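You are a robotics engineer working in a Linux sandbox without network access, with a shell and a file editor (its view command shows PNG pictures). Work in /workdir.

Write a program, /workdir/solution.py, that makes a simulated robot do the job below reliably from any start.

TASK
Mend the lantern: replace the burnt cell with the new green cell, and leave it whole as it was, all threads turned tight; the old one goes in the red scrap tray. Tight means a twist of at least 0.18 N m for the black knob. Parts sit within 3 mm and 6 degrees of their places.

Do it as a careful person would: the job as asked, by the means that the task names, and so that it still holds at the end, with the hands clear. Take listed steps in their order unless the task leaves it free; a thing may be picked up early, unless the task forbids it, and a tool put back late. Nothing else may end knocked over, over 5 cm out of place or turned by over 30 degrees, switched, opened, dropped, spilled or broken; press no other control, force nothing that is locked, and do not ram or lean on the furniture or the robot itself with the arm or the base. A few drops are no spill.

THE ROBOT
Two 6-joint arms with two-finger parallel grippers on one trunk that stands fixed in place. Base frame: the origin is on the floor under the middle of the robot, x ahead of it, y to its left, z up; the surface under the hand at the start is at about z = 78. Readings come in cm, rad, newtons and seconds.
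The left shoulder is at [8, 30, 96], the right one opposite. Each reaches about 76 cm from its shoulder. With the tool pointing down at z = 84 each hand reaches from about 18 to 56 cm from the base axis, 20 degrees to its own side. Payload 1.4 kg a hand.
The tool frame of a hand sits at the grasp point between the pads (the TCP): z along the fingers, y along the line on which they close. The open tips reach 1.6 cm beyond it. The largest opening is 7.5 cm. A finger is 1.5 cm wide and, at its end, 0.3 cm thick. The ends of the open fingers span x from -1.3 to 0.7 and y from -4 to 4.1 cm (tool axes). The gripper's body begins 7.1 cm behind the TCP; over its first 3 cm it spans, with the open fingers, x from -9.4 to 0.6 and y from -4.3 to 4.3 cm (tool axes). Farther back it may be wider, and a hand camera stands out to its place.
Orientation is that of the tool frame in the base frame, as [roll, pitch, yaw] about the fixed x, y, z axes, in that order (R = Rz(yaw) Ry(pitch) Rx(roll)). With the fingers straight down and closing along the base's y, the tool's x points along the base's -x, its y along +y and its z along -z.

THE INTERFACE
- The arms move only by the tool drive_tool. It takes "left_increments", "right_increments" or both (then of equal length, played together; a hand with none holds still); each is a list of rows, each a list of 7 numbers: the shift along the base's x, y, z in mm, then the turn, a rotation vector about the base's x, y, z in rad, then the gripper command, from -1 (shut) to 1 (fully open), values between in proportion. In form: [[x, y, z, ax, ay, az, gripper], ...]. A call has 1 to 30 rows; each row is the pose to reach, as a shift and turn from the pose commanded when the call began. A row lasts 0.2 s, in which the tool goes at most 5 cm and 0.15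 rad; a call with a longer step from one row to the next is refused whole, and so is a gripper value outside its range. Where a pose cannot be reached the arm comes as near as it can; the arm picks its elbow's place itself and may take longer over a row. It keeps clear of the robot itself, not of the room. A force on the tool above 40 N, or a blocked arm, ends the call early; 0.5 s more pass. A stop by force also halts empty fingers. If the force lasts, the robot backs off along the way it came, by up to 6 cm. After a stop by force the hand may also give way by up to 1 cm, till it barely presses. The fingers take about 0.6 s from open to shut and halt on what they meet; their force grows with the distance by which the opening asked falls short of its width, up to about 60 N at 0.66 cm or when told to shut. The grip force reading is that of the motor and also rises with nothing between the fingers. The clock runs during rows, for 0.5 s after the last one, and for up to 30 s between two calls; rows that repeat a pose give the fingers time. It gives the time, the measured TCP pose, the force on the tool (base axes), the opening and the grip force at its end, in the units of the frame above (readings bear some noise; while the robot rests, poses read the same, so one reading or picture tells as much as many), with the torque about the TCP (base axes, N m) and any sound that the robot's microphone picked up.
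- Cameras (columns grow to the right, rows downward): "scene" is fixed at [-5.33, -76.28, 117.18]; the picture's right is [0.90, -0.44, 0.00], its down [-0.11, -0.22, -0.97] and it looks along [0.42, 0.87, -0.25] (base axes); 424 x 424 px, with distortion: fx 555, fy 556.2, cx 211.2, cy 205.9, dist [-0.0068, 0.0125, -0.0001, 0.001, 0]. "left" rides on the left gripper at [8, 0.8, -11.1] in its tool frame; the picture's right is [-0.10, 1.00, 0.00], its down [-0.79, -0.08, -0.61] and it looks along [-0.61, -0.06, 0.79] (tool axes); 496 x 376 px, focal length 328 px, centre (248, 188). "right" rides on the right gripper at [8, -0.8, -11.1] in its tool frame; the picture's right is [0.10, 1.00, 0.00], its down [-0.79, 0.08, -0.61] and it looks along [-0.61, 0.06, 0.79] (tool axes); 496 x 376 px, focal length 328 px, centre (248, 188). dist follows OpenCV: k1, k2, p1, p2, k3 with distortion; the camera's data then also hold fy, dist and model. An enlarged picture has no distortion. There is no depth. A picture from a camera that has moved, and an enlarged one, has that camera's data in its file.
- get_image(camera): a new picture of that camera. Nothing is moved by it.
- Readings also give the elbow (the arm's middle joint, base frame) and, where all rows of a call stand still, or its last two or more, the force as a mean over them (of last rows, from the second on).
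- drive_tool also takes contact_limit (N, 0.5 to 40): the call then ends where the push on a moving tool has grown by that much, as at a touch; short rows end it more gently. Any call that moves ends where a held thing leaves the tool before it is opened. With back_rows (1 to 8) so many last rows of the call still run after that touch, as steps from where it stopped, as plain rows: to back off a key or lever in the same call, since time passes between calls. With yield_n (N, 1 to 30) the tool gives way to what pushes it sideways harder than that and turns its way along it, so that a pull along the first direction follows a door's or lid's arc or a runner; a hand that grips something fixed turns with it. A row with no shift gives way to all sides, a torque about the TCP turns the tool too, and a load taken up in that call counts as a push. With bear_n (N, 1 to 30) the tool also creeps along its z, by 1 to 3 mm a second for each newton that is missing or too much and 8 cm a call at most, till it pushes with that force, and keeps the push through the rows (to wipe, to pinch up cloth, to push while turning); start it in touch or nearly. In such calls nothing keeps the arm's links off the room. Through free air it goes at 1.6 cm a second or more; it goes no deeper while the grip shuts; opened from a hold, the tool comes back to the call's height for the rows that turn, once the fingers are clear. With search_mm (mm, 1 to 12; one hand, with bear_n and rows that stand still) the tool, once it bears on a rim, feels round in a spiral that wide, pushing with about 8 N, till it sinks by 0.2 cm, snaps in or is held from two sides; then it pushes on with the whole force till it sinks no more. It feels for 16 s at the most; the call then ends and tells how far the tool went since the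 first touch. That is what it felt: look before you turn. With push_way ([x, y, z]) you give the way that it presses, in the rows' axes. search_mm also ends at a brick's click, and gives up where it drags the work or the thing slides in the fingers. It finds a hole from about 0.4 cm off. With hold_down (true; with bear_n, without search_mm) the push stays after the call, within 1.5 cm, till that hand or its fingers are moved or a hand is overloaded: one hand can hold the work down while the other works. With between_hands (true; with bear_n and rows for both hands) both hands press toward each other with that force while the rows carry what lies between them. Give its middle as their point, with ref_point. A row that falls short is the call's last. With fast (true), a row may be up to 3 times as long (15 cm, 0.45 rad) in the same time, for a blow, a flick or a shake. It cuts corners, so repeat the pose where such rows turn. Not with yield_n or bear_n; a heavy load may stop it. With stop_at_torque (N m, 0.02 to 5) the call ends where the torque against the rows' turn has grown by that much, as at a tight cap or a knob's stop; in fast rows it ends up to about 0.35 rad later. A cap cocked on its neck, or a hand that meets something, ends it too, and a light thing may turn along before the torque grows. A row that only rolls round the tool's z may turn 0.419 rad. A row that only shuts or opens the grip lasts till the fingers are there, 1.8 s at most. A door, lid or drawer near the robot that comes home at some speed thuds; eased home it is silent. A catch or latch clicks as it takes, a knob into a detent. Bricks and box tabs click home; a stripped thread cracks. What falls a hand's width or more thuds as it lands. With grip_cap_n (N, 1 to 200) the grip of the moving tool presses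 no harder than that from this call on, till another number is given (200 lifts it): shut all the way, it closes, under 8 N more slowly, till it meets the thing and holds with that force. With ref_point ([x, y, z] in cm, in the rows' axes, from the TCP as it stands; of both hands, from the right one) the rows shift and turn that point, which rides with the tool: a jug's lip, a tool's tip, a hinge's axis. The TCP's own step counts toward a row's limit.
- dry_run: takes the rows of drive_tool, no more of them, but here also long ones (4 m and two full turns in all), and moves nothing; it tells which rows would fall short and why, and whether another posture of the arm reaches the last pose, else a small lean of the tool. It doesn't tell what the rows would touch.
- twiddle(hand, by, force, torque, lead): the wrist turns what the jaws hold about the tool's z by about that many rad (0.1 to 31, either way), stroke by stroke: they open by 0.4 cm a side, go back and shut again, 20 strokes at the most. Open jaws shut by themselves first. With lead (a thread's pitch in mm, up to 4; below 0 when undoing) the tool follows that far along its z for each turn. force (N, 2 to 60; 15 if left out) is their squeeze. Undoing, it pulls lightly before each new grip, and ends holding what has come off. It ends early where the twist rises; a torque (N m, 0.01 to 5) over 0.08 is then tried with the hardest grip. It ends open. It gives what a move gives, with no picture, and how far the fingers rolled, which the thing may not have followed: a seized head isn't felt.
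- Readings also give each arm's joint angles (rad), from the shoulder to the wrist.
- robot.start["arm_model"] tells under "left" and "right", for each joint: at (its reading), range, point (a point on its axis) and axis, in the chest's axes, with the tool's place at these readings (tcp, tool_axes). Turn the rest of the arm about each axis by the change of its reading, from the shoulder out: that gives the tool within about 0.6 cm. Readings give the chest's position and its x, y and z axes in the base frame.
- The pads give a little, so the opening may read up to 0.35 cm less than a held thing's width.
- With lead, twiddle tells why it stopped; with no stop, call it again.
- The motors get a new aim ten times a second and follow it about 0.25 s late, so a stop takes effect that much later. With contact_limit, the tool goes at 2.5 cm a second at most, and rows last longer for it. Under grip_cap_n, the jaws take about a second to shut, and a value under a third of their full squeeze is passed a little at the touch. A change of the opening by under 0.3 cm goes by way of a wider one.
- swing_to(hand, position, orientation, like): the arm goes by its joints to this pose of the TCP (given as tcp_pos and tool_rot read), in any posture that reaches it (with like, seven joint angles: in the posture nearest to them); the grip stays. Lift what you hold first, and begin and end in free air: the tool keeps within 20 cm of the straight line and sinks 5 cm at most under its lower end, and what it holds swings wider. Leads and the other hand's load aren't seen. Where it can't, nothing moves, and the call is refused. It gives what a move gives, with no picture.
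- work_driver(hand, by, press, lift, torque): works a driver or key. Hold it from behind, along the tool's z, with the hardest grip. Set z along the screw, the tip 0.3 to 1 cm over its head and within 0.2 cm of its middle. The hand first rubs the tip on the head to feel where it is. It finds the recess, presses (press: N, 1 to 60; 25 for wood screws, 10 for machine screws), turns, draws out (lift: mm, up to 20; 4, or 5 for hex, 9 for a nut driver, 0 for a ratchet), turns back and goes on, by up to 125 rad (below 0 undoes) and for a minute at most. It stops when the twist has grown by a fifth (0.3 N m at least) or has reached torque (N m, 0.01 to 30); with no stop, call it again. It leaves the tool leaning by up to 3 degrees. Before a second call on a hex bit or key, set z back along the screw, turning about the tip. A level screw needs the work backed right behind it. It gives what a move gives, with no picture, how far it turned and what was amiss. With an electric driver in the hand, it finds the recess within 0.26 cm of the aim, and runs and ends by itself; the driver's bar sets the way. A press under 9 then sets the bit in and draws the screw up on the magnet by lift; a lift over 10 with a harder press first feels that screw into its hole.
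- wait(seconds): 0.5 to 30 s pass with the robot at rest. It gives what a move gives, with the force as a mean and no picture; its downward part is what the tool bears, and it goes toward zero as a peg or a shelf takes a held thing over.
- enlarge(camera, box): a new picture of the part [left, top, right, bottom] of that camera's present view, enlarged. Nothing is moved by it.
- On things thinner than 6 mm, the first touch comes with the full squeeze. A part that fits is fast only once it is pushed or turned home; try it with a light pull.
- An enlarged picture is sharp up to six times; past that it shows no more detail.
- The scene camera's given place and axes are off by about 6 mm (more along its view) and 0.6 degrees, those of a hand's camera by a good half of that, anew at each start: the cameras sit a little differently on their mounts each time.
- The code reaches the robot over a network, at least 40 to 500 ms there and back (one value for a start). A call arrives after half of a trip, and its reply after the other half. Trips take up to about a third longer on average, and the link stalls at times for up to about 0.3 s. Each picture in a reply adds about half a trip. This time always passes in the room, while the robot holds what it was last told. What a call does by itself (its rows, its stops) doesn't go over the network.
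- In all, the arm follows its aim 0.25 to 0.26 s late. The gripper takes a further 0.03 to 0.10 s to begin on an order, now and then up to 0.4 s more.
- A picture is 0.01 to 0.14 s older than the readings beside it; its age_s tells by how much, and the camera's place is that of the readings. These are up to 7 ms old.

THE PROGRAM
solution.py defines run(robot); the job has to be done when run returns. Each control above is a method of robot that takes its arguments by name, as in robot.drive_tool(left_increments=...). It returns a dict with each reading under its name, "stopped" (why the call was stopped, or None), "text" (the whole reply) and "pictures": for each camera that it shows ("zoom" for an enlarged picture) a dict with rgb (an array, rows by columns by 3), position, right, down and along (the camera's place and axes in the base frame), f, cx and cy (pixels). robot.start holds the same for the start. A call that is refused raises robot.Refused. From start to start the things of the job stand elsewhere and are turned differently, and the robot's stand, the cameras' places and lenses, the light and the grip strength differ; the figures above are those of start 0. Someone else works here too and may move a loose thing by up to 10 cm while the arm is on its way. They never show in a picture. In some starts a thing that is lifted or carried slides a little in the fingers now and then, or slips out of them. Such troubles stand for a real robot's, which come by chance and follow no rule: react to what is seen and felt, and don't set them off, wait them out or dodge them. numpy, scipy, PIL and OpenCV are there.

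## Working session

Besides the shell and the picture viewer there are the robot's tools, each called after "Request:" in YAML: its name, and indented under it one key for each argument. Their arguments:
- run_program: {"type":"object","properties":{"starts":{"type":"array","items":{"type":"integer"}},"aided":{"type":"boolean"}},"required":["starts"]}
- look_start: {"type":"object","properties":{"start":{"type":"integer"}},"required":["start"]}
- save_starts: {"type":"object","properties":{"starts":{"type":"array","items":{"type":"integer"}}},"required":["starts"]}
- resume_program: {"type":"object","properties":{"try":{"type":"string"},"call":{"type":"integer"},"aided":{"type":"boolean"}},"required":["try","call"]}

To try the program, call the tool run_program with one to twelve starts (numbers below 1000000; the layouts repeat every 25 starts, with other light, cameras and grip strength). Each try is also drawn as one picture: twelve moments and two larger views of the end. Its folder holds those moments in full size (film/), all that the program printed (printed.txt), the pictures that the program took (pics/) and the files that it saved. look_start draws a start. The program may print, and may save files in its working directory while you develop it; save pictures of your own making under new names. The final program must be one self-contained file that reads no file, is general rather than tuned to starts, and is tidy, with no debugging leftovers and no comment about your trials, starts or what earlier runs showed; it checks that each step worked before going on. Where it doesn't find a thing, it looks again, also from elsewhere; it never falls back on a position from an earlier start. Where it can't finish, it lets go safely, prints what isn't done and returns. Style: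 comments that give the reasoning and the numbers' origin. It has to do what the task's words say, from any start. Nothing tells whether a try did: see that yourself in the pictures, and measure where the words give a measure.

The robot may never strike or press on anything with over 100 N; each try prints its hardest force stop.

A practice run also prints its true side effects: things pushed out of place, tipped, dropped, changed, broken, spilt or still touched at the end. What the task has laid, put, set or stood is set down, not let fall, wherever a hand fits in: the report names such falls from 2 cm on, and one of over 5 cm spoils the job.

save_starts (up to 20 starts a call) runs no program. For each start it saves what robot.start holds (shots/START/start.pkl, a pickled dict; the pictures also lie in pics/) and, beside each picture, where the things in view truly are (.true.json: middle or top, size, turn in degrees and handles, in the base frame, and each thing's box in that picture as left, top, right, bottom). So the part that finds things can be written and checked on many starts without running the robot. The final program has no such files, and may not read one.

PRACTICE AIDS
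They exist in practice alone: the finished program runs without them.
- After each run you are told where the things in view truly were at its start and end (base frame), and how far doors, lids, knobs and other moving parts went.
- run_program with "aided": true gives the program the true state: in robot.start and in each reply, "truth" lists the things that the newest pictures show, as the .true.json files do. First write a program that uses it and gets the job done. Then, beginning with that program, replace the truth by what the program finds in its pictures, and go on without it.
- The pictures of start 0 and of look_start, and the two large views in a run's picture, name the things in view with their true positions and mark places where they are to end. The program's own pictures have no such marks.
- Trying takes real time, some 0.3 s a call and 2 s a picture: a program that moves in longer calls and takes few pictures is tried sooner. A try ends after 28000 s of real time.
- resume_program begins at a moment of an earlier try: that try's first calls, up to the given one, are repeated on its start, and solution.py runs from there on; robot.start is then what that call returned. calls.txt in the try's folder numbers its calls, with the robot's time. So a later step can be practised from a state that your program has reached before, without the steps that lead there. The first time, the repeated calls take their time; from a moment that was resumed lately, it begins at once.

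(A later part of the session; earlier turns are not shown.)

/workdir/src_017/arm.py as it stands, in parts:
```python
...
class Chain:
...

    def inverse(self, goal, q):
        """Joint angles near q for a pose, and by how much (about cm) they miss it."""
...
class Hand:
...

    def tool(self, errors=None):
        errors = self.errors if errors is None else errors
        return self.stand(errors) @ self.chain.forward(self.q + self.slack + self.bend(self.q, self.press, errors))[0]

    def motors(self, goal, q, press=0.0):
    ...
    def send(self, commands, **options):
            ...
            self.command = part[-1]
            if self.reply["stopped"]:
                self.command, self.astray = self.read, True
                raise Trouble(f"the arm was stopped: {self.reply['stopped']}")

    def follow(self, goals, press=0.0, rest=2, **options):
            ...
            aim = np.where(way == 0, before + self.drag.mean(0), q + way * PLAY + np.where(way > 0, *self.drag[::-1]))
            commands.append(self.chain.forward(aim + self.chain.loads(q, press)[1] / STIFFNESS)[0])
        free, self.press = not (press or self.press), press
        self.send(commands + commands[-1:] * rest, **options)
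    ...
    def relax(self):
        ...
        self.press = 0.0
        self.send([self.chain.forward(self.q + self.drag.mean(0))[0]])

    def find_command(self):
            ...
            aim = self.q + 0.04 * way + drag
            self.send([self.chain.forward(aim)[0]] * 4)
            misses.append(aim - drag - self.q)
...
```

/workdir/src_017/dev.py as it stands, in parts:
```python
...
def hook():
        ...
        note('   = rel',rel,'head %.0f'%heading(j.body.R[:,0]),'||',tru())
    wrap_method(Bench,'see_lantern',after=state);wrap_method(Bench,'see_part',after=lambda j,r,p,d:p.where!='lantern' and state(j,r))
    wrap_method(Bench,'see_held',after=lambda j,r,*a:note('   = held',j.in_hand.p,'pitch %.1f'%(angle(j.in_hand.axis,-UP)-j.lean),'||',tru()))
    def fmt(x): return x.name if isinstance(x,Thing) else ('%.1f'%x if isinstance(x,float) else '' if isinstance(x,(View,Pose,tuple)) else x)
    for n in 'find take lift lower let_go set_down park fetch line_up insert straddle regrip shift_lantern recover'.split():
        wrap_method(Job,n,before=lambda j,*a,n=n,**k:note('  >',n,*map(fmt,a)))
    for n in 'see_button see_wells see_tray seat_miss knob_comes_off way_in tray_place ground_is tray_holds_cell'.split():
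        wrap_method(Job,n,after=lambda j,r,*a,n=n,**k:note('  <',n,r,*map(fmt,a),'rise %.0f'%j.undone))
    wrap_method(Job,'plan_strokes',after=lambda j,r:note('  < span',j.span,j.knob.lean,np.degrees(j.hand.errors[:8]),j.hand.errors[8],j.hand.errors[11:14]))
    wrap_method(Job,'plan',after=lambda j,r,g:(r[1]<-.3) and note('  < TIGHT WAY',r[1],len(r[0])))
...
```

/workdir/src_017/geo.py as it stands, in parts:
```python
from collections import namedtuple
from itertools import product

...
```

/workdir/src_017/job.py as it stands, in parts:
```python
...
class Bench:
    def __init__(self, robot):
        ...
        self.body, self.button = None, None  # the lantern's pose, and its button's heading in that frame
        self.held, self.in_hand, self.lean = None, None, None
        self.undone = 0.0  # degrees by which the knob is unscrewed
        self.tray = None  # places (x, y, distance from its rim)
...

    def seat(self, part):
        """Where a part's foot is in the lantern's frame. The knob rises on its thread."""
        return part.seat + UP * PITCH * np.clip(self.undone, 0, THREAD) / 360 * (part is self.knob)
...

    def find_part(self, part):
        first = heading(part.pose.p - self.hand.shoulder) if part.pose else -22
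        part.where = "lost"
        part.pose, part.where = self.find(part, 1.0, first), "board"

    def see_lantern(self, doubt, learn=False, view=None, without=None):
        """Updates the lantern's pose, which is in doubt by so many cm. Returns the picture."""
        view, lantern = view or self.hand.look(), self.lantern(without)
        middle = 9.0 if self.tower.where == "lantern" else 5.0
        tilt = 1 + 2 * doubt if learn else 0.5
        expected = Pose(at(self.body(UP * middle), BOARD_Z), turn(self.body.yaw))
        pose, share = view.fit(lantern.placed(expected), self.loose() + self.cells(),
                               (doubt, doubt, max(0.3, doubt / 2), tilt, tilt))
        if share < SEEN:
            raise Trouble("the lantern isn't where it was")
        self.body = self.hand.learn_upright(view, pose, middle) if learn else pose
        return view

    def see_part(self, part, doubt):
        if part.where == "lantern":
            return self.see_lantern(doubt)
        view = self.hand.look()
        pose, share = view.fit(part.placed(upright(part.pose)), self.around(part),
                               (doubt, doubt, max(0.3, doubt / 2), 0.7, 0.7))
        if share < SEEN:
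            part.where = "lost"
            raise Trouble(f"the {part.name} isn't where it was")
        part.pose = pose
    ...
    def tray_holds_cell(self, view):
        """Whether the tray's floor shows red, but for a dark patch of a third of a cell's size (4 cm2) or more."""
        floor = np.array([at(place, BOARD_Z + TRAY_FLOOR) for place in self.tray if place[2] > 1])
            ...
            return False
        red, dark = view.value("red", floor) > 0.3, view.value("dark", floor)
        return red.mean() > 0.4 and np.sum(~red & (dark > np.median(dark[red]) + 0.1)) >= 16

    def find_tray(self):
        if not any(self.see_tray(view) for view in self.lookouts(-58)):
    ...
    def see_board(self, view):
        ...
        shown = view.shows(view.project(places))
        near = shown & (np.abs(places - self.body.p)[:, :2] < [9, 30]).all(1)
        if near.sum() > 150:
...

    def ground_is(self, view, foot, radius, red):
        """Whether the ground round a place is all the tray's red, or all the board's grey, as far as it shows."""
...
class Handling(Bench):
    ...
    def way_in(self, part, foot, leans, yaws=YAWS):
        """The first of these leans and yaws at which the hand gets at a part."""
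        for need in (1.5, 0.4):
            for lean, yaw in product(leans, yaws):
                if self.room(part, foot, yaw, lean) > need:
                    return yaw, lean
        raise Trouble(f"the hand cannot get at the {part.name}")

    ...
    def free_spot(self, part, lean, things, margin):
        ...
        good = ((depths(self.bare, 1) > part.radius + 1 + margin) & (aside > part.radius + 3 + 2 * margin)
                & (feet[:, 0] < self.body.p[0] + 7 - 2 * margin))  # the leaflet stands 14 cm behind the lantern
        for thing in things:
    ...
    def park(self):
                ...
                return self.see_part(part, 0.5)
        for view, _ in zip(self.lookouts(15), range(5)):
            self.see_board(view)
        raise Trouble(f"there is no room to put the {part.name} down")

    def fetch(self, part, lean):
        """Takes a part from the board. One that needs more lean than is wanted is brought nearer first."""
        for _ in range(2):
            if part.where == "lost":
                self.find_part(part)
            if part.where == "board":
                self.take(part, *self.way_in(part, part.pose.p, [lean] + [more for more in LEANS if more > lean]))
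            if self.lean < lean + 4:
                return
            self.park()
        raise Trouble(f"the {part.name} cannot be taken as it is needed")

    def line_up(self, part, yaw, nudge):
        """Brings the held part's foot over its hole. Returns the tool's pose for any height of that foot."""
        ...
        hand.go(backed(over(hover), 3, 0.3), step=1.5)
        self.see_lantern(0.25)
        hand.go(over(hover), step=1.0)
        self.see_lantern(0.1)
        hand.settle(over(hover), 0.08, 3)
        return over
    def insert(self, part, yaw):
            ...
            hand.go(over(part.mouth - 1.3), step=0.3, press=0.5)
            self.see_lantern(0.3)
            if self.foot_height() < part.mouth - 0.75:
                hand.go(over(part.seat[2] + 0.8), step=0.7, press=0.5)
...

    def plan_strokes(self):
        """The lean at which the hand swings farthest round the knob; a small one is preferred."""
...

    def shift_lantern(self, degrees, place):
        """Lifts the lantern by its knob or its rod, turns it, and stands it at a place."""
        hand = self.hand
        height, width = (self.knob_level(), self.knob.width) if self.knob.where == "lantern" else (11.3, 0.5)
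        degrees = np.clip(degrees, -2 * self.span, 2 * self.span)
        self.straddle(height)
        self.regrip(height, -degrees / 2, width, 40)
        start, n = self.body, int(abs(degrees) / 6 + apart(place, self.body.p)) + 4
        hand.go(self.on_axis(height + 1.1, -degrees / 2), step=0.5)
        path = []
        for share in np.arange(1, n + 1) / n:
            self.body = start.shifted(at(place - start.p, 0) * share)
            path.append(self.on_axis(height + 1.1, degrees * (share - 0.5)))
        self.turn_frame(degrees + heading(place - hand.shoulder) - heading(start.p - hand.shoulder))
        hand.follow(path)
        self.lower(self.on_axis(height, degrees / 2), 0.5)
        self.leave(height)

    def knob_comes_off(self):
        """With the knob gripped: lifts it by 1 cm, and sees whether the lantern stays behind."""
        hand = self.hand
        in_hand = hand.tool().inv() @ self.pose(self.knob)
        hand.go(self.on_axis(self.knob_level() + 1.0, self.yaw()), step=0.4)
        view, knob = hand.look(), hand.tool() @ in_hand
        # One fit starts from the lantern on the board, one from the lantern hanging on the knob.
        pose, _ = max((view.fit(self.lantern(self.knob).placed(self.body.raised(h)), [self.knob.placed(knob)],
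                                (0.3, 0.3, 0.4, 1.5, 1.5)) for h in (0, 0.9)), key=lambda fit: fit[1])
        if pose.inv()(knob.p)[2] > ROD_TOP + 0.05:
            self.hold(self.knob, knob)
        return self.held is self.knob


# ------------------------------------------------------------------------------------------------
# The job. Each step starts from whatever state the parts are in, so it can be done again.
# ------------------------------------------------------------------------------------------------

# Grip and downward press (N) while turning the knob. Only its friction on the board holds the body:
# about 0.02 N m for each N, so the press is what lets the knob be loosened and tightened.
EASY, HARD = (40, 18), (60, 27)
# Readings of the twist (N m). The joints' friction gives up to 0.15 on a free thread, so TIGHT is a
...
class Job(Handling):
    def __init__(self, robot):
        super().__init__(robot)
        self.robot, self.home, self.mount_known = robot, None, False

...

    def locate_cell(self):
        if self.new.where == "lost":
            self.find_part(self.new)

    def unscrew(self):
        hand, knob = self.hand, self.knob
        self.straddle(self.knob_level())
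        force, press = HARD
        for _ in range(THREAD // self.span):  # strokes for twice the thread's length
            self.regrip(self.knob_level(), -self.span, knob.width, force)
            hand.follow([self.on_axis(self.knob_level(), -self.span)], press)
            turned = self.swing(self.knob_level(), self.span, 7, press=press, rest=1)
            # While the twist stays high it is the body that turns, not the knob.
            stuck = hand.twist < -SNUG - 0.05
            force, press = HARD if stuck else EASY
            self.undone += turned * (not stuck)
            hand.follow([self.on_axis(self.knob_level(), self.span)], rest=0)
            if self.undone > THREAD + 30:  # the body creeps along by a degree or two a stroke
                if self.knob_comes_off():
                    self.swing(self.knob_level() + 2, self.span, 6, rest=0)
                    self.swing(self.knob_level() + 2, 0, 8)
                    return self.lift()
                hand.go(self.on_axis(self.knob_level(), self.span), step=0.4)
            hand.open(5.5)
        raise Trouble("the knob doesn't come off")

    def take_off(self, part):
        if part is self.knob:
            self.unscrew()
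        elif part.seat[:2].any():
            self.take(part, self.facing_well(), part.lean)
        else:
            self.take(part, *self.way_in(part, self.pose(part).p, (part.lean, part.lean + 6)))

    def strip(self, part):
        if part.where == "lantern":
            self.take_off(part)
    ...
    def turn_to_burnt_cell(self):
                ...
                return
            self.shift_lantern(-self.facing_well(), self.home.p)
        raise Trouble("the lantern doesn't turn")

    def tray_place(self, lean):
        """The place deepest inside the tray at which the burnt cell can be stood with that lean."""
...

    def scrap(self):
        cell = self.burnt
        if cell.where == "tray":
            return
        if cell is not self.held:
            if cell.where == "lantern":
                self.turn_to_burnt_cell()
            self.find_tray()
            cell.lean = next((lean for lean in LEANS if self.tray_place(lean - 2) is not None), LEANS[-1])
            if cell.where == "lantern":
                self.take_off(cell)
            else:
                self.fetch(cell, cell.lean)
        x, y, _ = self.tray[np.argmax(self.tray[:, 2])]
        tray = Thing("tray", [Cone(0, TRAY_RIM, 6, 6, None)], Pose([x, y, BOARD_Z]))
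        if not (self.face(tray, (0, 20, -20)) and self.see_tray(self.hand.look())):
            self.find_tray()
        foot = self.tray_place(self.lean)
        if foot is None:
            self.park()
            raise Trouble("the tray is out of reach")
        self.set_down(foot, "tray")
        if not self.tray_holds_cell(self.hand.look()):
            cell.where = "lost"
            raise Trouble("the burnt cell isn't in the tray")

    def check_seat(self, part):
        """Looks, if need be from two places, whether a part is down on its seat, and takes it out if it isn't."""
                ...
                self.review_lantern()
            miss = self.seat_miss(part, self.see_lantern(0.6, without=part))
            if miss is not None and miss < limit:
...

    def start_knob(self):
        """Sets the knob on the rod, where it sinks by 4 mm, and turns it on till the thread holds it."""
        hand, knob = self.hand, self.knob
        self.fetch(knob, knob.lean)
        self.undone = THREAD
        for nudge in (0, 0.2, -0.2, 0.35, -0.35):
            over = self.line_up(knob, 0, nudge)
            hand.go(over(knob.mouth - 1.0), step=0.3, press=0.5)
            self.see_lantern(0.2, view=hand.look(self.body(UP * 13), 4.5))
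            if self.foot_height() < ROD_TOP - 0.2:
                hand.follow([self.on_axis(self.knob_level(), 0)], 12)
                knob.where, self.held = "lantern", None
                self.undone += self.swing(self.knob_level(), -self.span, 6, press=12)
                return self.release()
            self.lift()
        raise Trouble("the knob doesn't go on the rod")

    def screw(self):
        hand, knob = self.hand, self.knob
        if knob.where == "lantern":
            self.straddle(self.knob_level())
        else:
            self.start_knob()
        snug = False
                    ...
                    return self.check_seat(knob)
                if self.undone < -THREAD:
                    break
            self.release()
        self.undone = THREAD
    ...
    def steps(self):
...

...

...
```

View /workdir/m.png

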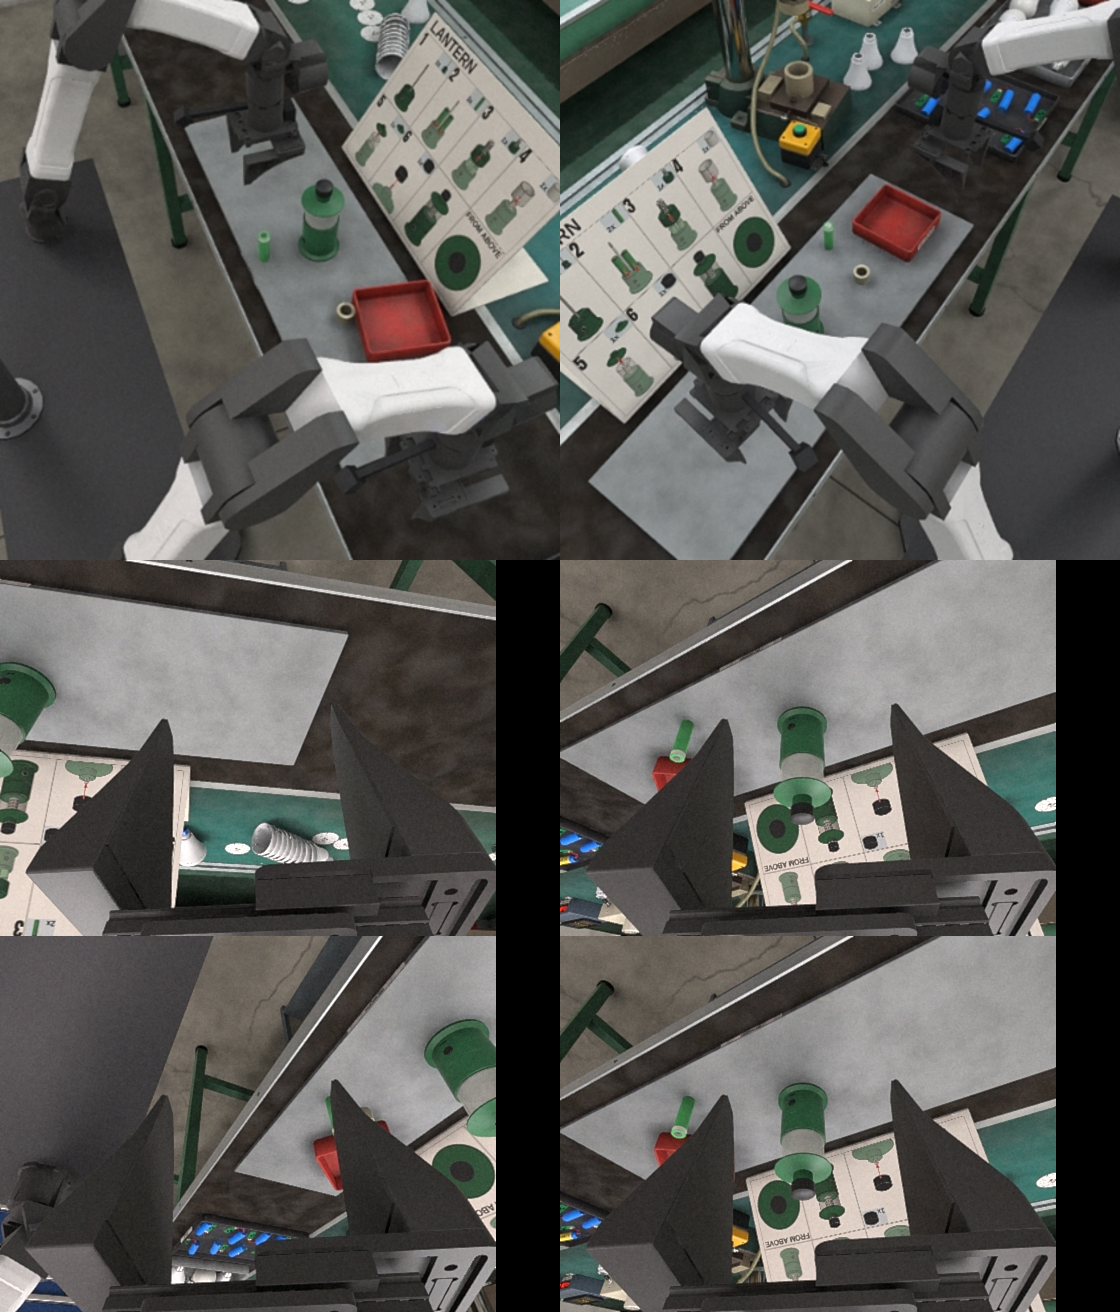

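```bash
cd /workdir; cat t18.py; cat > e1.py <<'E'
from ed import Ed
r=Ed('arm')
r('''    def tool(self, errors=None):
        errors = self.errors if errors is None else errors
        return self.stand(errors) @ self.chain.forward(self.q + self.slack + self.bend(self.q, self.press, errors))[0]
''','''    def tool_at(self, q, press, errors):
        return self.stand(errors) @ self.chain.forward(q + self.bend(q, press, errors))[0]

    def tool(self, errors=None):
        return self.tool_at(self.q + self.slack, self.press, self.errors if errors is None else errors)
''')
r('''            if self.reply["stopped"]:
                self.command, self.astray = self.read, True
                raise Trouble(f"the arm was stopped: {self.reply['stopped']}")
''','''            if self.reply["stopped"] or "out of reach" in self.reply["text"]:
                self.command, self.astray = self.read, True
                raise Trouble(f"the arm was stopped: {self.reply['stopped'] or 'out of reach'}")
''')
r('''            commands.append(self.chain.forward(aim + self.chain.loads(q, press)[1] / STIFFNESS)[0])
''','''            commands.append(self.chain.commanded(aim + self.chain.loads(q, press)[1] / STIFFNESS))
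''')
r('''        self.send([self.chain.forward(self.q + self.drag.mean(0))[0]])''','''        self.send([self.chain.commanded(self.q + self.drag.mean(0))])''')
r('''            self.send([self.chain.forward(aim)[0]] * 4)''','''            self.send([self.chain.commanded(aim)] * 4)''')
r('''    def inverse(self, goal, q):''','''    def commanded(self, q):
        """The pose that aims the motors at these angles, kept a degree inside their ranges."""
        return self.forward(np.clip(q, *(self.range + [DEG, -DEG]).T))[0]

    def inverse(self, goal, q):''')

r=Ed('job')
# ---- home, tied to joint angles
r('''        self.held, self.in_hand, self.lean = None, None, None
''','''        self.anchor = None  # joint angles at which it was seen in its own place, and its pose from that tool
        self.held, self.in_hand, self.lean = None, None, None
''')
r('''    def seat(self, part):
        """Where a part's''','''    def note_home(self):
        self.anchor = self.hand.q + self.hand.slack, self.hand.tool().inv() @ self.body

    @property
    def home(self):
        """Where the lantern belongs. Learning shifts the believed frame, so this is kept by joint angles."""
        q, seen = self.anchor
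        pose = self.hand.tool_at(q, 0, self.hand.errors) @ seen
        return Pose(at(pose.p, BOARD_Z), turn(pose.yaw))

    def seat(self, part):
        """Where a part's''')
r.method('find_part','''
    def find_part(self, part):
        """Looks for a part that isn't where it was. One that slipped over the lantern may be back in it."""
        if part.pose and part.seat is not None and apart(part.pose.p, self.body.p) < 4:
            self.review_lantern()
            part.where = "lantern"
            if self.seat_miss(part) is not None:
                return
        first = heading(part.pose.p - self.hand.shoulder) if part.pose else -22
        part.where = "lost"
        part.pose, part.where = self.find(part, 1.0, first), "board"
''')
r.method('see_lantern','''
    def see_lantern(self, doubt, learn=False, view=None, without=None):
        """Updates the lantern's pose, which is in doubt by so many cm. Returns the picture.

        without: a part on it that may not be on its seat, and so only hides things.
        """
        view, lantern = view or self.hand.look(), self.lantern(without)
        others = self.loose() + self.cells() + ([without.placed(self.pose(without))] if without else [])
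        middle = 9.0 if self.tower.where == "lantern" else 5.0
        tilt = 1 + 2 * doubt if learn else 0.5
        expected = Pose(at(self.body(UP * middle), BOARD_Z), turn(self.body.yaw))
        pose, share = view.fit(lantern.placed(expected), others, (doubt, doubt, max(0.3, doubt / 2), tilt, tilt))
        if share < SEEN:
            raise Trouble("the lantern isn't where it was")
        self.body = self.hand.learn_upright(view, pose, middle) if learn else pose
        return view

    def glance(self, doubt, view=None):
        """The same from close by, where a held part may hide too much: then the pose stays as it is."""
        with suppress(Trouble):
            self.see_lantern(doubt, view=view)
''')
r.method('seat_miss','''
    def seat_miss(self, part):
        """By how much (cm) a part on the lantern stands higher than its seat; None if it isn't there."""
        view, cones = self.see_lantern(0.6, without=part), part.cones
        if part.seat[:2].any():  # of a cell only the top shows, and against green
            cones = [c._replace(look="any", z0=max(c.z0, 4.0)) for c in GREEN_CELL]
        pose, share = view.fit(Thing(part.name, cones, self.pose(part)), self.around(part), (0.07, 0.07, 0.4, 1, 1))
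        return self.body.inv()(pose.p)[2] - self.seat(part)[2] if share > SEEN else None
''')
r('''            miss = self.seat_miss(part, self.see_lantern(0.6, without=part))''','''            miss = self.seat_miss(part)''')
r('''        """Whether the tray's floor shows red, but for a dark patch of a third of a cell's size (4 cm2) or more."""''',
  '''        """Whether the tray's floor shows red, with a dark patch of a quarter of a cell's size (3 cm2) or more."""''')
r('''        red, dark = view.value("red", floor) > 0.3, view.value("dark", floor)
        return red.mean() > 0.4 and np.sum(~red & (dark > np.median(dark[red]) + 0.1)) >= 16''','''        dark = view.value("dark", floor)
        return np.mean(view.value("red", floor) > 0.3) > 0.4 and np.sum(dark > np.median(dark) + 0.2) >= 12''')
r('''(np.abs(places - self.body.p)[:, :2] < [9, 30])''','''(np.abs(places - self.home.p)[:, :2] < [9, 30])''')
r('''(feet[:, 0] < self.body.p[0] + 7 - 2 * margin))  # the leaflet stands 14 cm behind the lantern''','''(feet[:, 0] < self.home.p[0] + 7 - 2 * margin))  # the leaflet stands 14 cm behind its place''')
r('''        for need in (1.5, 0.4):
            for lean, yaw in product(leans, yaws):
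                if self.room(part, foot, yaw, lean) > need:
                    return yaw, lean
''','''        for lean, need, yaw in product(leans, (1.5, 0.4), yaws):
            if self.room(part, foot, yaw, lean) > need:
                return yaw, lean
''')
r('''        self.see_lantern(0.25)
        hand.go(over(hover), step=1.0)
        self.see_lantern(0.1)
''','''        self.glance(0.25)
        hand.go(over(hover), step=1.0)
        self.glance(0.1)
''')
r('''            self.see_lantern(0.3)
            if self.foot_height() < part.mouth''','''            self.glance(0.3)
            if self.foot_height() < part.mouth''')
r=Ed('geo')
r('''from itertools''','''from contextlib import suppress
from itertools''')
E
python3 e1.py; sed -n 1,200p t18.py | head -40
```

```text
from util import *
from job import *
def job_at(run,k):
    cp=pickle.load(open(f'runs/{run}/cp_{k}.pkl','rb'));st=cp['start'];st['pictures']['left']['rgb']=np.zeros((376,496,3),np.uint8)
    class R: start=st
    j=Job(R);P={p.name:p for p in j.parts}
    for o,d in[(j.hand,cp['hand']),(j,cp['job'])]+list(zip(j.parts,cp['parts'])):
        for a,v in d.items(): setattr(o,a,Pose(*v[1:]) if v[0]=='P' else P[v[1]] if v[0]=='N' else v[1])
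    return j
if __name__=='__main__':
  for s in (25,31,37,42,36):
    j=job_at(f'017_start{s}',3);h=j.hand
    print(s,h.shoulder,j.body.p,apart(j.body.p,h.shoulder).round(1),np.degrees(h.chain.range[[3,5]]).round(0).tolist(),np.degrees(h.errors[:11]).round(1))
    for lean in(10,15):
      for side in(-1,1):
        q=h.posture
        for yaw in range(0,125,5):
            q,sp=h.motors(j.pinch(j.body(UP*15.5),side*yaw,lean),q)
            if sp<.1: print('   ',lean,side*yaw,round(sp,2),np.degrees(q).round(0),end='');break
      print()
from util import *
from job import *
def job_at(run,k):
    cp=pickle.load(open(f'runs/{run}/cp_{k}.pkl','rb'));st=cp['start'];st['pictures']['left']['rgb']=np.zeros((376,496,3),np.uint8)
    class R: start=st
    j=Job(R);P={p.name:p for p in j.parts}
    for o,d in[(j.hand,cp['hand']),(j,cp['job'])]+list(zip(j.parts,cp['parts'])):
        for a,v in d.items(): setattr(o,a,Pose(*v[1:]) if v[0]=='P' else P[v[1]] if v[0]=='N' else v[1])
    return j
if __name__=='__main__':
  for s in (25,31,37,42,36):
    j=job_at(f'017_start{s}',3);h=j.hand
    print(s,h.shoulder,j.body.p,apart(j.body.p,h.shoulder).round(1),np.degrees(h.chain.range[[3,5]]).round(0).tolist(),np.degrees(h.errors[:11]).round(1))
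    for lean in(10,15):
      for side in(-1,1):
        q=h.posture
        for yaw in range(0,125,5):
            q,sp=h.motors(j.pinch(j.body(UP*15.5),side*yaw,lean),q)
            if sp<.1: print('   ',lean,side*yaw,round(sp,2),np.degrees(q).round(0),end='');break
      print()
```

```bash
cd /workdir; cat > e2.py <<'E'
from ed import Ed
r=Ed('job')
r.method('find_tray','''
    def face_tray(self):
        x, y, _ = self.tray[np.argmax(self.tray[:, 2])]
        tray = Thing("tray", [Cone(0, TRAY_RIM, 6, 6, None)], Pose([x, y, BOARD_Z]))
        return self.face(tray, (0, 20, -20)) and self.see_tray(self.hand.look())

    def find_tray(self):
        """Looks at the tray from near by; it is searched for if it isn't known, or has been moved."""
        if self.tray is None or not self.face_tray():
            if not any(self.see_tray(view) for view in self.lookouts(-58)):
                raise Trouble("the scrap tray cannot be found")
            self.face_tray()
''')
r.method('fetch','''
    def fetch(self, part, lean):
        """Takes a part from the board. One that needs more lean than is wanted is brought nearer first."""
        for _ in range(2):
            if part is not self.held:
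                self.take(part, *self.way_in(part, part.pose.p, [lean] + [more for more in LEANS if more > lean]))
            if self.lean < lean + 4:
                return
            self.park()
        raise Trouble(f"the {part.name} cannot be taken as it is needed")
''')
r.method('plan_strokes','''
    def plan_strokes(self, need=80, also=()):
        """The least lean at which the hand swings so far round the knob, else the one at which it swings farthest."""
        hand = self.hand
        self.span = 0
        for lean in (15, 20, 25, 30, 35, 40):
            span = 100
            for place, side in product((self.body.p, *also), (-1, 1)):
                q = hand.posture
                for yaw in range(0, span + 5, 5):
                    q, spare = hand.motors(self.pinch(place + UP * 15.5, side * yaw, lean), q)
                    if spare < 0.1:
                        span = yaw - 5
                        break
            if span > self.span + 5:
                self.span, self.knob.lean = span, lean
            if self.span >= need:
                return
        if self.span < 20:
            raise Trouble("the lantern is out of reach")
''')
r.method('shift_lantern','''
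    def shift_lantern(self, degrees, place):
        """Lifts the lantern by its knob or its rod, turns it by up to so many degrees, and stands it at a place."""
        hand = self.hand
        height, width = (self.knob_level(), self.knob.width) if self.knob.where == "lantern" else (11.3, 0.5)
        bearing = heading(place - hand.shoulder) - heading(self.body.p - hand.shoulder)  # the arm turns it that far
        self.plan_strokes(max(30, abs(degrees - bearing) / 2), [place])
        half = np.clip((degrees - bearing) / 2, -self.span, self.span)
        self.straddle(height)
        self.regrip(height, -half, width, 40)
        start, n = self.body, int(abs(half) / 3 + apart(place, self.body.p)) + 4
        hand.go(self.on_axis(height + 1.3, -half), step=0.5)
        path = []
        for share in (1 - np.cos(np.pi * np.arange(1, n + 1) / n)) / 2:  # eased, since it hangs like a pendulum
            self.body = start.shifted(at(place - start.p, 0) * share)
            path.append(self.on_axis(height + 1.3, half * (2 * share - 1)))
        self.turn_frame(2 * half + bearing)
        hand.follow(path)
        self.lower(self.on_axis(height, half), 0.5)
        self.leave(height)
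''')
r.method('knob_comes_off','''
    def knob_comes_off(self):
        """With the knob gripped: lifts it by 1.2 cm, and sees whether the lantern stays behind."""
        hand, level, yaw = self.hand, self.knob_level(), self.yaw()
        in_hand = hand.tool().inv() @ self.pose(self.knob)
        hand.go(self.on_axis(level + 1.2, yaw), step=0.4)
        hand.settle(self.on_axis(level + 1.2, yaw), 0.25)
        view, knob = hand.look(), hand.tool() @ in_hand
        # One fit starts from the lantern on the board, one from the lantern hanging on the knob.
        rise = self.body.inv()(knob.p)[2] - self.seat(self.knob)[2]
        pose, _ = max((view.fit(self.lantern(self.knob).placed(self.body.raised(h)), [self.knob.placed(knob)],
                                (0.3, 0.3, 0.4, 1.5, 1.5)) for h in (0, rise)), key=lambda fit: fit[1])
        if pose.inv()(knob.p)[2] > ROD_TOP + 0.1:
            self.hold(self.knob, knob)
            self.swing(level + 2, yaw, 6, rest=0)
            self.swing(level + 2, 0, 8)
            self.lift()
        else:
            hand.go(self.on_axis(level - 0.1, yaw), step=0.4)
        return self.knob is self.held
''')
r('''            if self.undone > THREAD + 30:  # the body creeps along by a degree or two a stroke
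                if self.knob_comes_off():
                    self.swing(self.knob_level() + 2, self.span, 6, rest=0)
                    self.swing(self.knob_level() + 2, 0, 8)
                    return self.lift()
                hand.go(self.on_axis(self.knob_level(), self.span), step=0.4)
''','''            # The body creeps along by a degree or two a stroke, so the thread seems a little longer.
            if self.undone > THREAD + 30 and self.knob_comes_off():
                return
''')
r('''        hand, knob = self.hand, self.knob
        self.straddle(self.knob_level())
        force, press = HARD
''','''        hand, knob = self.hand, self.knob
        self.plan_strokes()
        self.straddle(self.knob_level())
        force, press = HARD
''')
r('''        self.robot, self.home, self.mount_known = robot, None, False''','''        self.robot, self.mount_known = robot, False''')
r.method('survey','''
    def study(self):
        """Learns the arm's errors from five views of the lantern."""
        hand = self.hand
        hand.doubt_spot(10)
        for yaw, lean, distance in ((0, 20, 32), (-45, 25, 28), (0, 3, 28), (45, 25, 28), (0, 30, 26)):
            tool = self.viewpoint(self.body(UP * 8.5), yaw, lean, distance)
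            if hand.reaches(tool):
                self.travel(tool)
                self.mount_known = self.mount_known or hand.learn_mount(hand.look())
                self.see_button(self.see_lantern(2.0, learn=True))

    def map_board(self, pictures=2):
        self.bare[:] = False
        for view in islice(self.lookouts(15), pictures):
            self.see_board(view)

    def survey(self):
        self.body = self.find(self.lantern(), 2.5)
        self.hand.errors[SPOT] = self.body.p[:2]
        self.study()
        self.note_home()
        self.map_board()
''')
r.method('locate_cell','''
    def locate_cell(self):
        if self.new.where == "lost":
            self.find_part(self.new)

    def work_spot(self):
        """A bare spot about 35 cm from the shoulder, with a clear way to it and room round it; None if there is none."""
        feet, here, cell = spots(1), self.body.p, self.new.pose.p
        reach = apart(feet, self.hand.shoulder)
        taken = feet[~self.bare & (apart(feet, here) > 7)]  # nearer than that, the lantern shades the board
        good = (depths(self.bare, 1) > 4.6) & (reach < apart(here, self.hand.shoulder) - 2)
        cost = np.maximum(np.abs(reach - 35), 1) + 0.1 * apart(feet, here) + 0.7 * np.maximum(13 - apart(feet, cell), 0)
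        for foot in feet[good][np.argsort(cost[good])]:
            way = np.linspace(here, foot, 20)
            if apart(way[:, None], taken).min() > 4.5 and apart(way, cell).min() > min(apart(here, cell) - 0.3, 7):
                return foot
        return None

    def bring_near(self):
        """Beyond 38 cm the hand has to lean so far that pressing on the knob would tip or drag the lantern."""
        place = self.work_spot() if apart(self.body.p, self.hand.shoulder) > 38.5 else None
        if place is not None:
            self.shift_lantern(0, place)
            self.study()
            self.map_board()
''')
r('''        for view, _ in zip(self.lookouts(15), range(5)):
            self.see_board(view)
''','''        self.map_board(5)
''')
# map_board belongs to Bench
r('''    def map_board(self, pictures=2):
        self.bare[:] = False
        for view in islice(self.lookouts(15), pictures):
            self.see_board(view)

''','')
r('''    def ground_is(self''','''    def map_board(self, pictures=2):
        self.bare[:] = False
        for view in islice(self.lookouts(15), pictures):
            self.see_board(view)

    def ground_is(self''')
r.method('take_off','''
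    def take_off(self, part):
        if part is self.knob:
            self.unscrew()
        elif part.seat[:2].any():
            self.take(part, self.facing_well(), part.lean)
        else:
            self.review_lantern()  # the body may have been turned a little with the knob
            self.take(part, *self.way_in(part, self.pose(part).p, (part.lean, part.lean + 6)))
''')
r('''            self.park()
        if part.where == "lost":
            self.find_part(part)
''','''            self.park()
''')
r('''            self.shift_lantern(-self.facing_well(), self.home.p)''','''            self.shift_lantern(-self.facing_well(), self.body.p)''')
r.method('tray_place','''
    def tray_place(self, lean, depth=3):
        """The place deepest inside the tray at which the burnt cell can be stood with that lean."""
        places = self.tray[self.tray[:, 2] >= depth]
        for place in places[np.argsort(-places[:, 2])][::3]:
            foot = at(place, BOARD_Z + TRAY_FLOOR)
            grip = self.pinch(foot + UP * self.burnt.grip, 0, lean)
            if self.hand.reaches(backed(grip, 0, 1.5), backed(grip, 2, 4.5)):
                return foot
        return None
''')
r.method('scrap','''
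    def scrap(self):
        cell = self.burnt
        if cell.where == "tray":
            return
        if cell is not self.held:
            if cell.where == "lantern":
                self.turn_to_burnt_cell()
            self.find_tray()
            # The cell stays upright, so the lean of its grip sets the reach; it may swing by 5 degrees.
            cell.lean = next((lean for depth, lean in product((4.5, 3), LEANS)
                              if lean >= cell.lean and self.tray_place(lean - 5, depth) is not None), LEANS[-1])
            if cell.where == "lantern":
                self.take_off(cell)
            else:
                self.fetch(cell, cell.lean)
        self.find_tray()
        foot = self.tray_place(min(self.lean, angle(self.in_hand.axis, -UP)) - 2)
        if foot is None:
            cell.lean += 6
            self.park()
            raise Trouble("the tray is out of reach")
        self.set_down(foot, "tray")
        if not self.tray_holds_cell(self.hand.look()):
            cell.where = "lost"
            raise Trouble("the burnt cell isn't in the tray")
''')
r.method('restore','''
    def restore(self, fully=True):
        """Turns the lantern as it stood and, if fully, stands it where it stood."""
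        for _ in range(4):
            seen = self.review_lantern()
            off = wrap(self.home.yaw - self.body.yaw)
            if abs(off) < 10 and not seen and self.button is not None:  # it should have shown
                seen = any(self.review_lantern((yaw, 0.6 * yaw)) for yaw in (50, -50))
                off = wrap(self.home.yaw - self.body.yaw) if seen else 180
            place = self.home.p if fully else self.body.p
            if abs(off) < 10 and apart(place, self.body.p) < 1.5:
                return
            self.shift_lantern(off, place)
        raise Trouble("the lantern doesn't stand as it stood")
''')
r.method('start_knob','''
    def start_knob(self):
        """Sets the knob on the rod, where it sinks by 4 mm, and turns it on till it bears the lantern."""
        hand, knob = self.hand, self.knob
        self.fetch(knob, knob.lean)
        for nudge in (0, 0.2, -0.2, 0.35, -0.35):
            self.undone = THREAD
            over = self.line_up(knob, 0, nudge)
            hand.go(over(knob.mouth - 1.0), step=0.3, press=0.5)
            self.glance(0.2, hand.look(self.body(UP * 13), 4.5))
            if self.foot_height() > ROD_TOP + 0.15:  # it stands on the rod's end, or beside it
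                self.lift()
                continue
            # A turn backwards under a light press lets it find the thread.
            self.swing(self.knob_level(), self.span, 8, press=3, rest=0)
            knob.where, self.held = "lantern", None
            hand.follow([self.on_axis(self.knob_level(), self.span)], 12)
            self.undone += self.swing(self.knob_level(), -self.span, 7, press=12)
            hand.follow([self.on_axis(self.knob_level(), -self.span)], rest=0)
            if not self.knob_comes_off():
                return self.release()
        raise Trouble("the knob doesn't go on the rod")
''')
r('''        hand, knob = self.hand, self.knob
        if knob.where == "lantern":
            self.straddle(self.knob_level())
''','''        hand, knob = self.hand, self.knob
        self.plan_strokes()
        if knob.where == "lantern":
            self.straddle(self.knob_level())
''')
r('''                if self.undone < -THREAD:
                    break
''','''                # A tool that has strayed from the axis is dragging the lantern: it has to grip afresh.
                if self.undone < -THREAD or apart(hand.tool().p, self.on_axis(0, self.yaw()).p) > 0.9:
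                    break
''')
r.method('recover','''
    def free_hand(self):
        """After trouble: keeps what is still held, lets go of anything else, and backs away."""
        hand = self.hand
        hand.relax()
        if self.held and abs(hand.gap - self.held.width) > 0.6:
            self.held.pose, self.held.where, self.held = self.pose(self.held), "lost", None
        if self.held:
            self.lift()
        else:
            hand.open(7.5)
            hand.go(self.raised(backed(hand.tool(), *STAND_OFF), 0, 0), step=1.5)
        if hand.astray:
            hand.go(self.raised(backed(hand.tool(), 3, 3), 12, 0))
            hand.find_command()

    def take_stock(self):
        """After trouble: looks where the lantern is, and whatever has gone missing."""
        if self.anchor is None:
            return
        try:
            self.review_lantern()
        except Trouble:
            before = self.body
            self.body = Pose(self.find(self.lantern(), 1.0).p, before.R)
            self.hand.doubt_spot(10)
            self.review_lantern()
            if apart(before.p, self.body.p) > 3 > apart(before.p, self.home.p):
                self.note_home()  # someone has given it a new place
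        for part in self.parts:
            if part.where == "lost":
                self.find_part(part)
''')
r('''                if tries:
                    self.recover()
                return step()''','''                if tries:
                    self.free_hand()
                    self.take_stock()
                return step()''')
r('''                ("take off the knob",''','''                ("bring the lantern near", self.bring_near),
                ("take off the knob",''')
r('''("turn the lantern back", self.restore),''','''("turn the lantern back", lambda: self.restore(fully=False)),''')
r.method('give_up','''
    def give_up(self):
        """Stands what is held on the board, and takes the hand away. Tells whether that worked."""
        for _ in range(3):
            with suppress(Trouble, self.robot.Refused):
                self.free_hand()
                if self.held:
                    self.park()
                self.withdraw()
                return True
        return False
''')
r('''            try:
                job.attempt(job.give_up)
            except Trouble as trouble:
                print(f"The hand could not be got clear: {trouble}.")
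            return''','''            if not job.give_up():
                print("The hand could not be got clear.")
            return''')
r=Ed('geo')
r('from itertools import product','from itertools import islice, product')
r=Ed('dev')
r('shift_lantern recover','shift_lantern free_hand take_stock find_part')
r("see_button see_wells see_tray","work_spot see_button see_wells see_tray")
r("after=lambda j,r:note('  < span'","after=lambda j,r,*a:note('  < span'")
E
python3 e2.py; python3 build.py geo vision parts arm job dev; grep -n "where == \"lost\"\|\.home\b" src/job.py
```

```text
390:        near = shown & (np.abs(places - self.home.p)[:, :2] < [9, 30]).all(1)
537:                & (feet[:, 0] < self.home.p[0] + 7 - 2 * margin))  # the leaflet stands 14 cm behind its place
765:        if self.new.where == "lost":
899:            off = wrap(self.home.yaw - self.body.yaw)
902:                off = wrap(self.home.yaw - self.body.yaw) if seen else 180
903:            place = self.home.p if fully else self.body.p
1000:            if apart(before.p, self.body.p) > 3 > apart(before.p, self.home.p):
1003:            if part.where == "lost":
```

```bash
cd /workdir; cat > e3.py <<'E'
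from ed import Ed
r=Ed('job')
r('''            raise Trouble(f"the fingers missed the {part.name}")
        self.hold''','''            part.pose, part.where = self.pose(part), "lost"
            raise Trouble(f"the fingers missed the {part.name}")
        self.hold''')
E
python3 e3.py; python3 build.py geo vision parts arm job dev; cat > sims.sh <<'E'
cd /workdir; echo "$@" | tr ' ' '\n' | OMP_NUM_THREADS=1 OPENBLAS_NUM_THREADS=1 xargs -P2 -I{} sh -c 'python3 sim2.py {} > /tmp/so{}.txt 2>&1'
for s in "$@"; do echo "== $s $(grep -v '^grip' /tmp/so$s.txt | cut -c1-130 | tr '\n' ' ')"; grep -E 'TROUBLE|< work_spot|TIGHT WAY|< span' /tmp/sim$s/notes.txt | sed 's/ rise.*//; s/\(span [0-9]* [0-9]*\).*/\1/' | sh nv.sh | uniq | head -24 | tr '\n' ';'; echo; done
E
sh sims.sh 4 19 15 20 5 9
```

```text
== 4  "/workdir/solution.py", line 1750, in run     job.attempt(step)     ~~~~~~~~~~~^^^^^^   File "/workdir/solution.py", line 1825, in attempt     save(j,k);f(j,step)     ~~~~^^^^^   File "/workdir/solution.py", line 1832, in save     pickle.dump(dict(k=k,n=j.robot.n,start=st,hand=pack(j.hand),job=pack(j),parts=[pack(p) for p in j.parts]),open(f'cp_{k}.pkl','     ~~~~~~~~~~~^^^^^^^^^^^^^^^^^^^^^^^^^^^^^^^^^^^^^^^^^^^^^^^^^^^^^^^^^^^^^^^^^^^^^^^^^^^^^^^^^^^^^^^^^^^^^^^^^^^^^^^^^^^^^^^^^^^ _pickle.PicklingError: Can't pickle <class '<run_path>.Pose'>: import of module '<run_path>' failed  t 33.7 cpu 3 turns 0.0 [{'name': 'black knob', 'centre': [48.5, 15.0, 92.6], 'yaw': 180}, {'name': 'lantern body', 'centre': [48.5 

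== 19  "/workdir/solution.py", line 1750, in run     job.attempt(step)     ~~~~~~~~~~~^^^^^^   File "/workdir/solution.py", line 1825, in attempt     save(j,k);f(j,step)     ~~~~^^^^^   File "/workdir/solution.py", line 1832, in save     pickle.dump(dict(k=k,n=j.robot.n,start=st,hand=pack(j.hand),job=pack(j),parts=[pack(p) for p in j.parts]),open(f'cp_{k}.pkl','     ~~~~~~~~~~~^^^^^^^^^^^^^^^^^^^^^^^^^^^^^^^^^^^^^^^^^^^^^^^^^^^^^^^^^^^^^^^^^^^^^^^^^^^^^^^^^^^^^^^^^^^^^^^^^^^^^^^^^^^^^^^^^^^ _pickle.PicklingError: Can't pickle <class '<run_path>.Pose'>: import of module '<run_path>' failed  t 33.5 cpu 3 turns 0.0 [{'name': 'black knob', 'centre': [48.5, 15.0, 92.6], 'yaw': 180}, {'name': 'lantern body', 'centre': [48.5 

== 15  "/workdir/solution.py", line 1750, in run     job.attempt(step)     ~~~~~~~~~~~^^^^^^   File "/workdir/solution.py", line 1825, in attempt     save(j,k);f(j,step)     ~~~~^^^^^   File "/workdir/solution.py", line 1832, in save     pickle.dump(dict(k=k,n=j.robot.n,start=st,hand=pack(j.hand),job=pack(j),parts=[pack(p) for p in j.parts]),open(f'cp_{k}.pkl','     ~~~~~~~~~~~^^^^^^^^^^^^^^^^^^^^^^^^^^^^^^^^^^^^^^^^^^^^^^^^^^^^^^^^^^^^^^^^^^^^^^^^^^^^^^^^^^^^^^^^^^^^^^^^^^^^^^^^^^^^^^^^^^^ _pickle.PicklingError: Can't pickle <class '<run_path>.Pose'>: import of module '<run_path>' failed  t 33.3 cpu 3 turns 0.0 [{'name': 'black knob', 'centre': [48.5, 20.0, 92.6], 'yaw': 180}, {'name': 'lantern body', 'centre': [48.5 

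== 20  "/workdir/solution.py", line 1750, in run     job.attempt(step)     ~~~~~~~~~~~^^^^^^   File "/workdir/solution.py", line 1825, in attempt     save(j,k);f(j,step)     ~~~~^^^^^   File "/workdir/solution.py", line 1832, in save     pickle.dump(dict(k=k,n=j.robot.n,start=st,hand=pack(j.hand),job=pack(j),parts=[pack(p) for p in j.parts]),open(f'cp_{k}.pkl','     ~~~~~~~~~~~^^^^^^^^^^^^^^^^^^^^^^^^^^^^^^^^^^^^^^^^^^^^^^^^^^^^^^^^^^^^^^^^^^^^^^^^^^^^^^^^^^^^^^^^^^^^^^^^^^^^^^^^^^^^^^^^^^^ _pickle.PicklingError: Can't pickle <class '<run_path>.Pose'>: import of module '<run_path>' failed  t 31.8 cpu 2 turns 0.0 [{'name': 'black knob', 'centre': [48.5, 10.0, 92.6], 'yaw': 180}, {'name': 'lantern body', 'centre': [48.5 

== 5  "/workdir/solution.py", line 1750, in run     job.attempt(step)     ~~~~~~~~~~~^^^^^^   File "/workdir/solution.py", line 1825, in attempt     save(j,k);f(j,step)     ~~~~^^^^^   File "/workdir/solution.py", line 1832, in save     pickle.dump(dict(k=k,n=j.robot.n,start=st,hand=pack(j.hand),job=pack(j),parts=[pack(p) for p in j.parts]),open(f'cp_{k}.pkl','     ~~~~~~~~~~~^^^^^^^^^^^^^^^^^^^^^^^^^^^^^^^^^^^^^^^^^^^^^^^^^^^^^^^^^^^^^^^^^^^^^^^^^^^^^^^^^^^^^^^^^^^^^^^^^^^^^^^^^^^^^^^^^^^ _pickle.PicklingError: Can't pickle <class '<run_path>.Pose'>: import of module '<run_path>' failed  t 32.2 cpu 2 turns 0.0 [{'name': 'black knob', 'centre': [48.5, 5.0, 92.6], 'yaw': 180}, {'name': 'lantern body', 'centre': [48.5, 

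== 9  "/workdir/solution.py", line 1750, in run     job.attempt(step)     ~~~~~~~~~~~^^^^^^   File "/workdir/solution.py", line 1825, in attempt     save(j,k);f(j,step)     ~~~~^^^^^   File "/workdir/solution.py", line 1832, in save     pickle.dump(dict(k=k,n=j.robot.n,start=st,hand=pack(j.hand),job=pack(j),parts=[pack(p) for p in j.parts]),open(f'cp_{k}.pkl','     ~~~~~~~~~~~^^^^^^^^^^^^^^^^^^^^^^^^^^^^^^^^^^^^^^^^^^^^^^^^^^^^^^^^^^^^^^^^^^^^^^^^^^^^^^^^^^^^^^^^^^^^^^^^^^^^^^^^^^^^^^^^^^^ _pickle.PicklingError: Can't pickle <class '<run_path>.Pose'>: import of module '<run_path>' failed  t 33.3 cpu 3 turns 0.0 [{'name': 'black knob', 'centre': [48.5, 15.0, 92.6], 'yaw': 180}, {'name': 'lantern body', 'centre': [48.5 
```

```bash
cd /workdir; cat > e4.py <<'E'
from ed import Ed
r=Ed('dev')
r("return {k:('P',v.p,v.R) if","return {k:('A',v[0],v[1].p,v[1].R) if k=='anchor' and v else ('P',v.p,v.R) if")
r("setattr(o,k,Pose(*v[1:]) if","setattr(o,k,(v[1],Pose(*v[2:])) if v[0]=='A' else Pose(*v[1:]) if")
E
python3 e4.py; sed -i "s/setattr(o,a,Pose(\*v\[1:\]) if/setattr(o,a,(v[1],Pose(*v[2:])) if v[0]=='A' else Pose(*v[1:]) if/" t18.py; python3 build.py geo vision parts arm job dev; sed -i "s/cut -c1-130 | tr/tail -3 | cut -c1-110 | tr/" sims.sh; sh sims.sh 4 19 15 20 5 9
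```

```text
== 4 The lantern is mended. t 1058.1 cpu 42 turns -0.07 [{'name': 'black knob', 'centre': [48.1, 15.2, 92.6], 'yaw': 0}, {'name': 'lantern 
 < work_spot [42. 29. 78.8]; < span 50 15; < span 85 15; < span 45 15;
== 19 The lantern is mended. t 1009.1 cpu 38 turns -0.05 [{'name': 'black knob', 'centre': [48.0, 15.1, 92.6], 'yaw': 0}, {'name': 'lantern 
 < work_spot [39. 12. 78.8]; < span 55 15; < span 80 15; < span 50 15;
== 15 The lantern is mended. t 1040.7 cpu 41 turns -0.07 [{'name': 'black knob', 'centre': [48.1, 20.2, 92.6], 'yaw': 0}, {'name': 'lantern 
 < work_spot [42. 31. 78.8]; < span 55 15; < span 75 15; < span 80 15; < span 75 15; < span 50 15;
== 20 The lantern is mended. t 1122.3 cpu 45 turns -0.08 [{'name': 'black knob', 'centre': [48.0, 10.2, 92.6], 'yaw': 0}, {'name': 'lantern 
 < work_spot [39. 16. 78.8]; < span 35 15; < span 85 15; < span 30 15;
== 5 The lantern is mended. t 1020.2 cpu 40 turns -0.1 [{'name': 'black knob', 'centre': [48.0, 5.3, 92.6], 'yaw': 0}, {'name': 'lantern b 
 < work_spot [39. 16. 78.8]; < span 50 20; < span 95 15; < span 100 15; < span 95 15; < span 50 20;
== 9 The lantern is mended. t 987.2 cpu 39 turns -0.06 [{'name': 'black knob', 'centre': [48.0, 15.1, 92.6], 'yaw': 0}, {'name': 'lantern  
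 < work_spot [40. 19. 78.8]; < span 60 15; < span 95 15; < TIGHT WAY -.36697109014070417 3; < span 95 15; < span 90 15; < span 55 15;
```

```bash
cd /workdir; sed -i 's/self.plan_strokes(max(30, abs/self.plan_strokes(max(45, abs/' src/job.py; sed -i "s/for a,v in d.items(): setattr/for a,v in d.items(): a=='home' or setattr/" t18.py; cat > t20.py <<'E'
from t18 import *
import time
ims=[]
for s in (25,27,29,30,31,32,34,36,37,40,42,44):
    j=job_at(f'017_start{s}',3);t=time.time();w=j.work_spot()
    print(s,j.body.p[:2].round(1),apart(j.body.p,j.hand.shoulder).round(1),'cell',j.new.pose.p[:2].round(0),'->',w if w is None else (w[:2],apart(w,j.hand.shoulder).round(1),apart(w,j.new.pose.p).round(1)),round(time.time()-t,2))
    im=np.repeat(j.bare.reshape(44,-1)[...,None]*np.uint8(160),3,2);im=cv2.resize(im,None,fx=4,fy=4,interpolation=0)
    P=lambda p:(int((p[1]+45.5)*4),int((p[0]-19.5)*4))
    cv2.circle(im,P(j.body.p),14,(0,255,0));cv2.circle(im,P(j.new.pose.p),4,(0,255,255))
    if w is not None: cv2.circle(im,P(w),14,(0,0,255))
    ims.append(im)
cv2.imwrite('m.png',np.vstack([np.hstack(ims[i:i+3]) for i in range(0,12,3)]))
E
python3 t20.py
```

```text
25 [40.1 14.4] 37.5 cell [29. -1.] -> (array([40., 23.]), np.float64(34.7), np.float64(26.9)) 0.01
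27 [49.  19.9] 44.2 cell [46. 10.] -> (array([41., 22.]), np.float64(35.9), np.float64(13.0)) 0.0
29 [49.  15.7] 45.3 cell [39. 16.] -> (array([42., 30.]), np.float64(36.0), np.float64(13.8)) 0.0
30 [47.2  4.8] 48.3 cell [ 51. -14.] -> (array([39., 16.]), np.float64(35.9), np.float64(32.2)) 0.01
31 [43.4 25.7] 37.6 cell [51. 17.] -> (array([40., 33.]), np.float64(34.1), np.float64(19.7)) 0.0
32 [43.2 24.5] 37.6 cell [41. 35.] -> (array([38., 18.]), np.float64(34.2), np.float64(17.3)) 0.0
34 [49.3 15.2] 45.8 cell [58.  3.] -> (array([41., 22.]), np.float64(35.9), np.float64(25.3)) 0.0
36 [47.4 10. ] 46.0 cell [39. -5.] -> (array([39., 16.]), np.float64(35.8), np.float64(20.6)) 0.0
37 [43.4 24.5] 37.8 cell [50. 12.] -> (array([40., 32.]), np.float64(34.1), np.float64(22.2)) 0.0
40 [49.4 19.6] 44.6 cell [44. 17.] -> (array([42., 30.]), np.float64(36.0), np.float64(13.1)) 0.0
42 [39.1 19.4] 34.7 cell [49. 18.] -> (array([33., 12.]), np.float64(32.5), np.float64(16.8)) 0.0
44 [48.1 14.7] 44.8 cell [48. 22.] -> (array([39., 13.]), np.float64(37.1), np.float64(12.9)) 0.01
```

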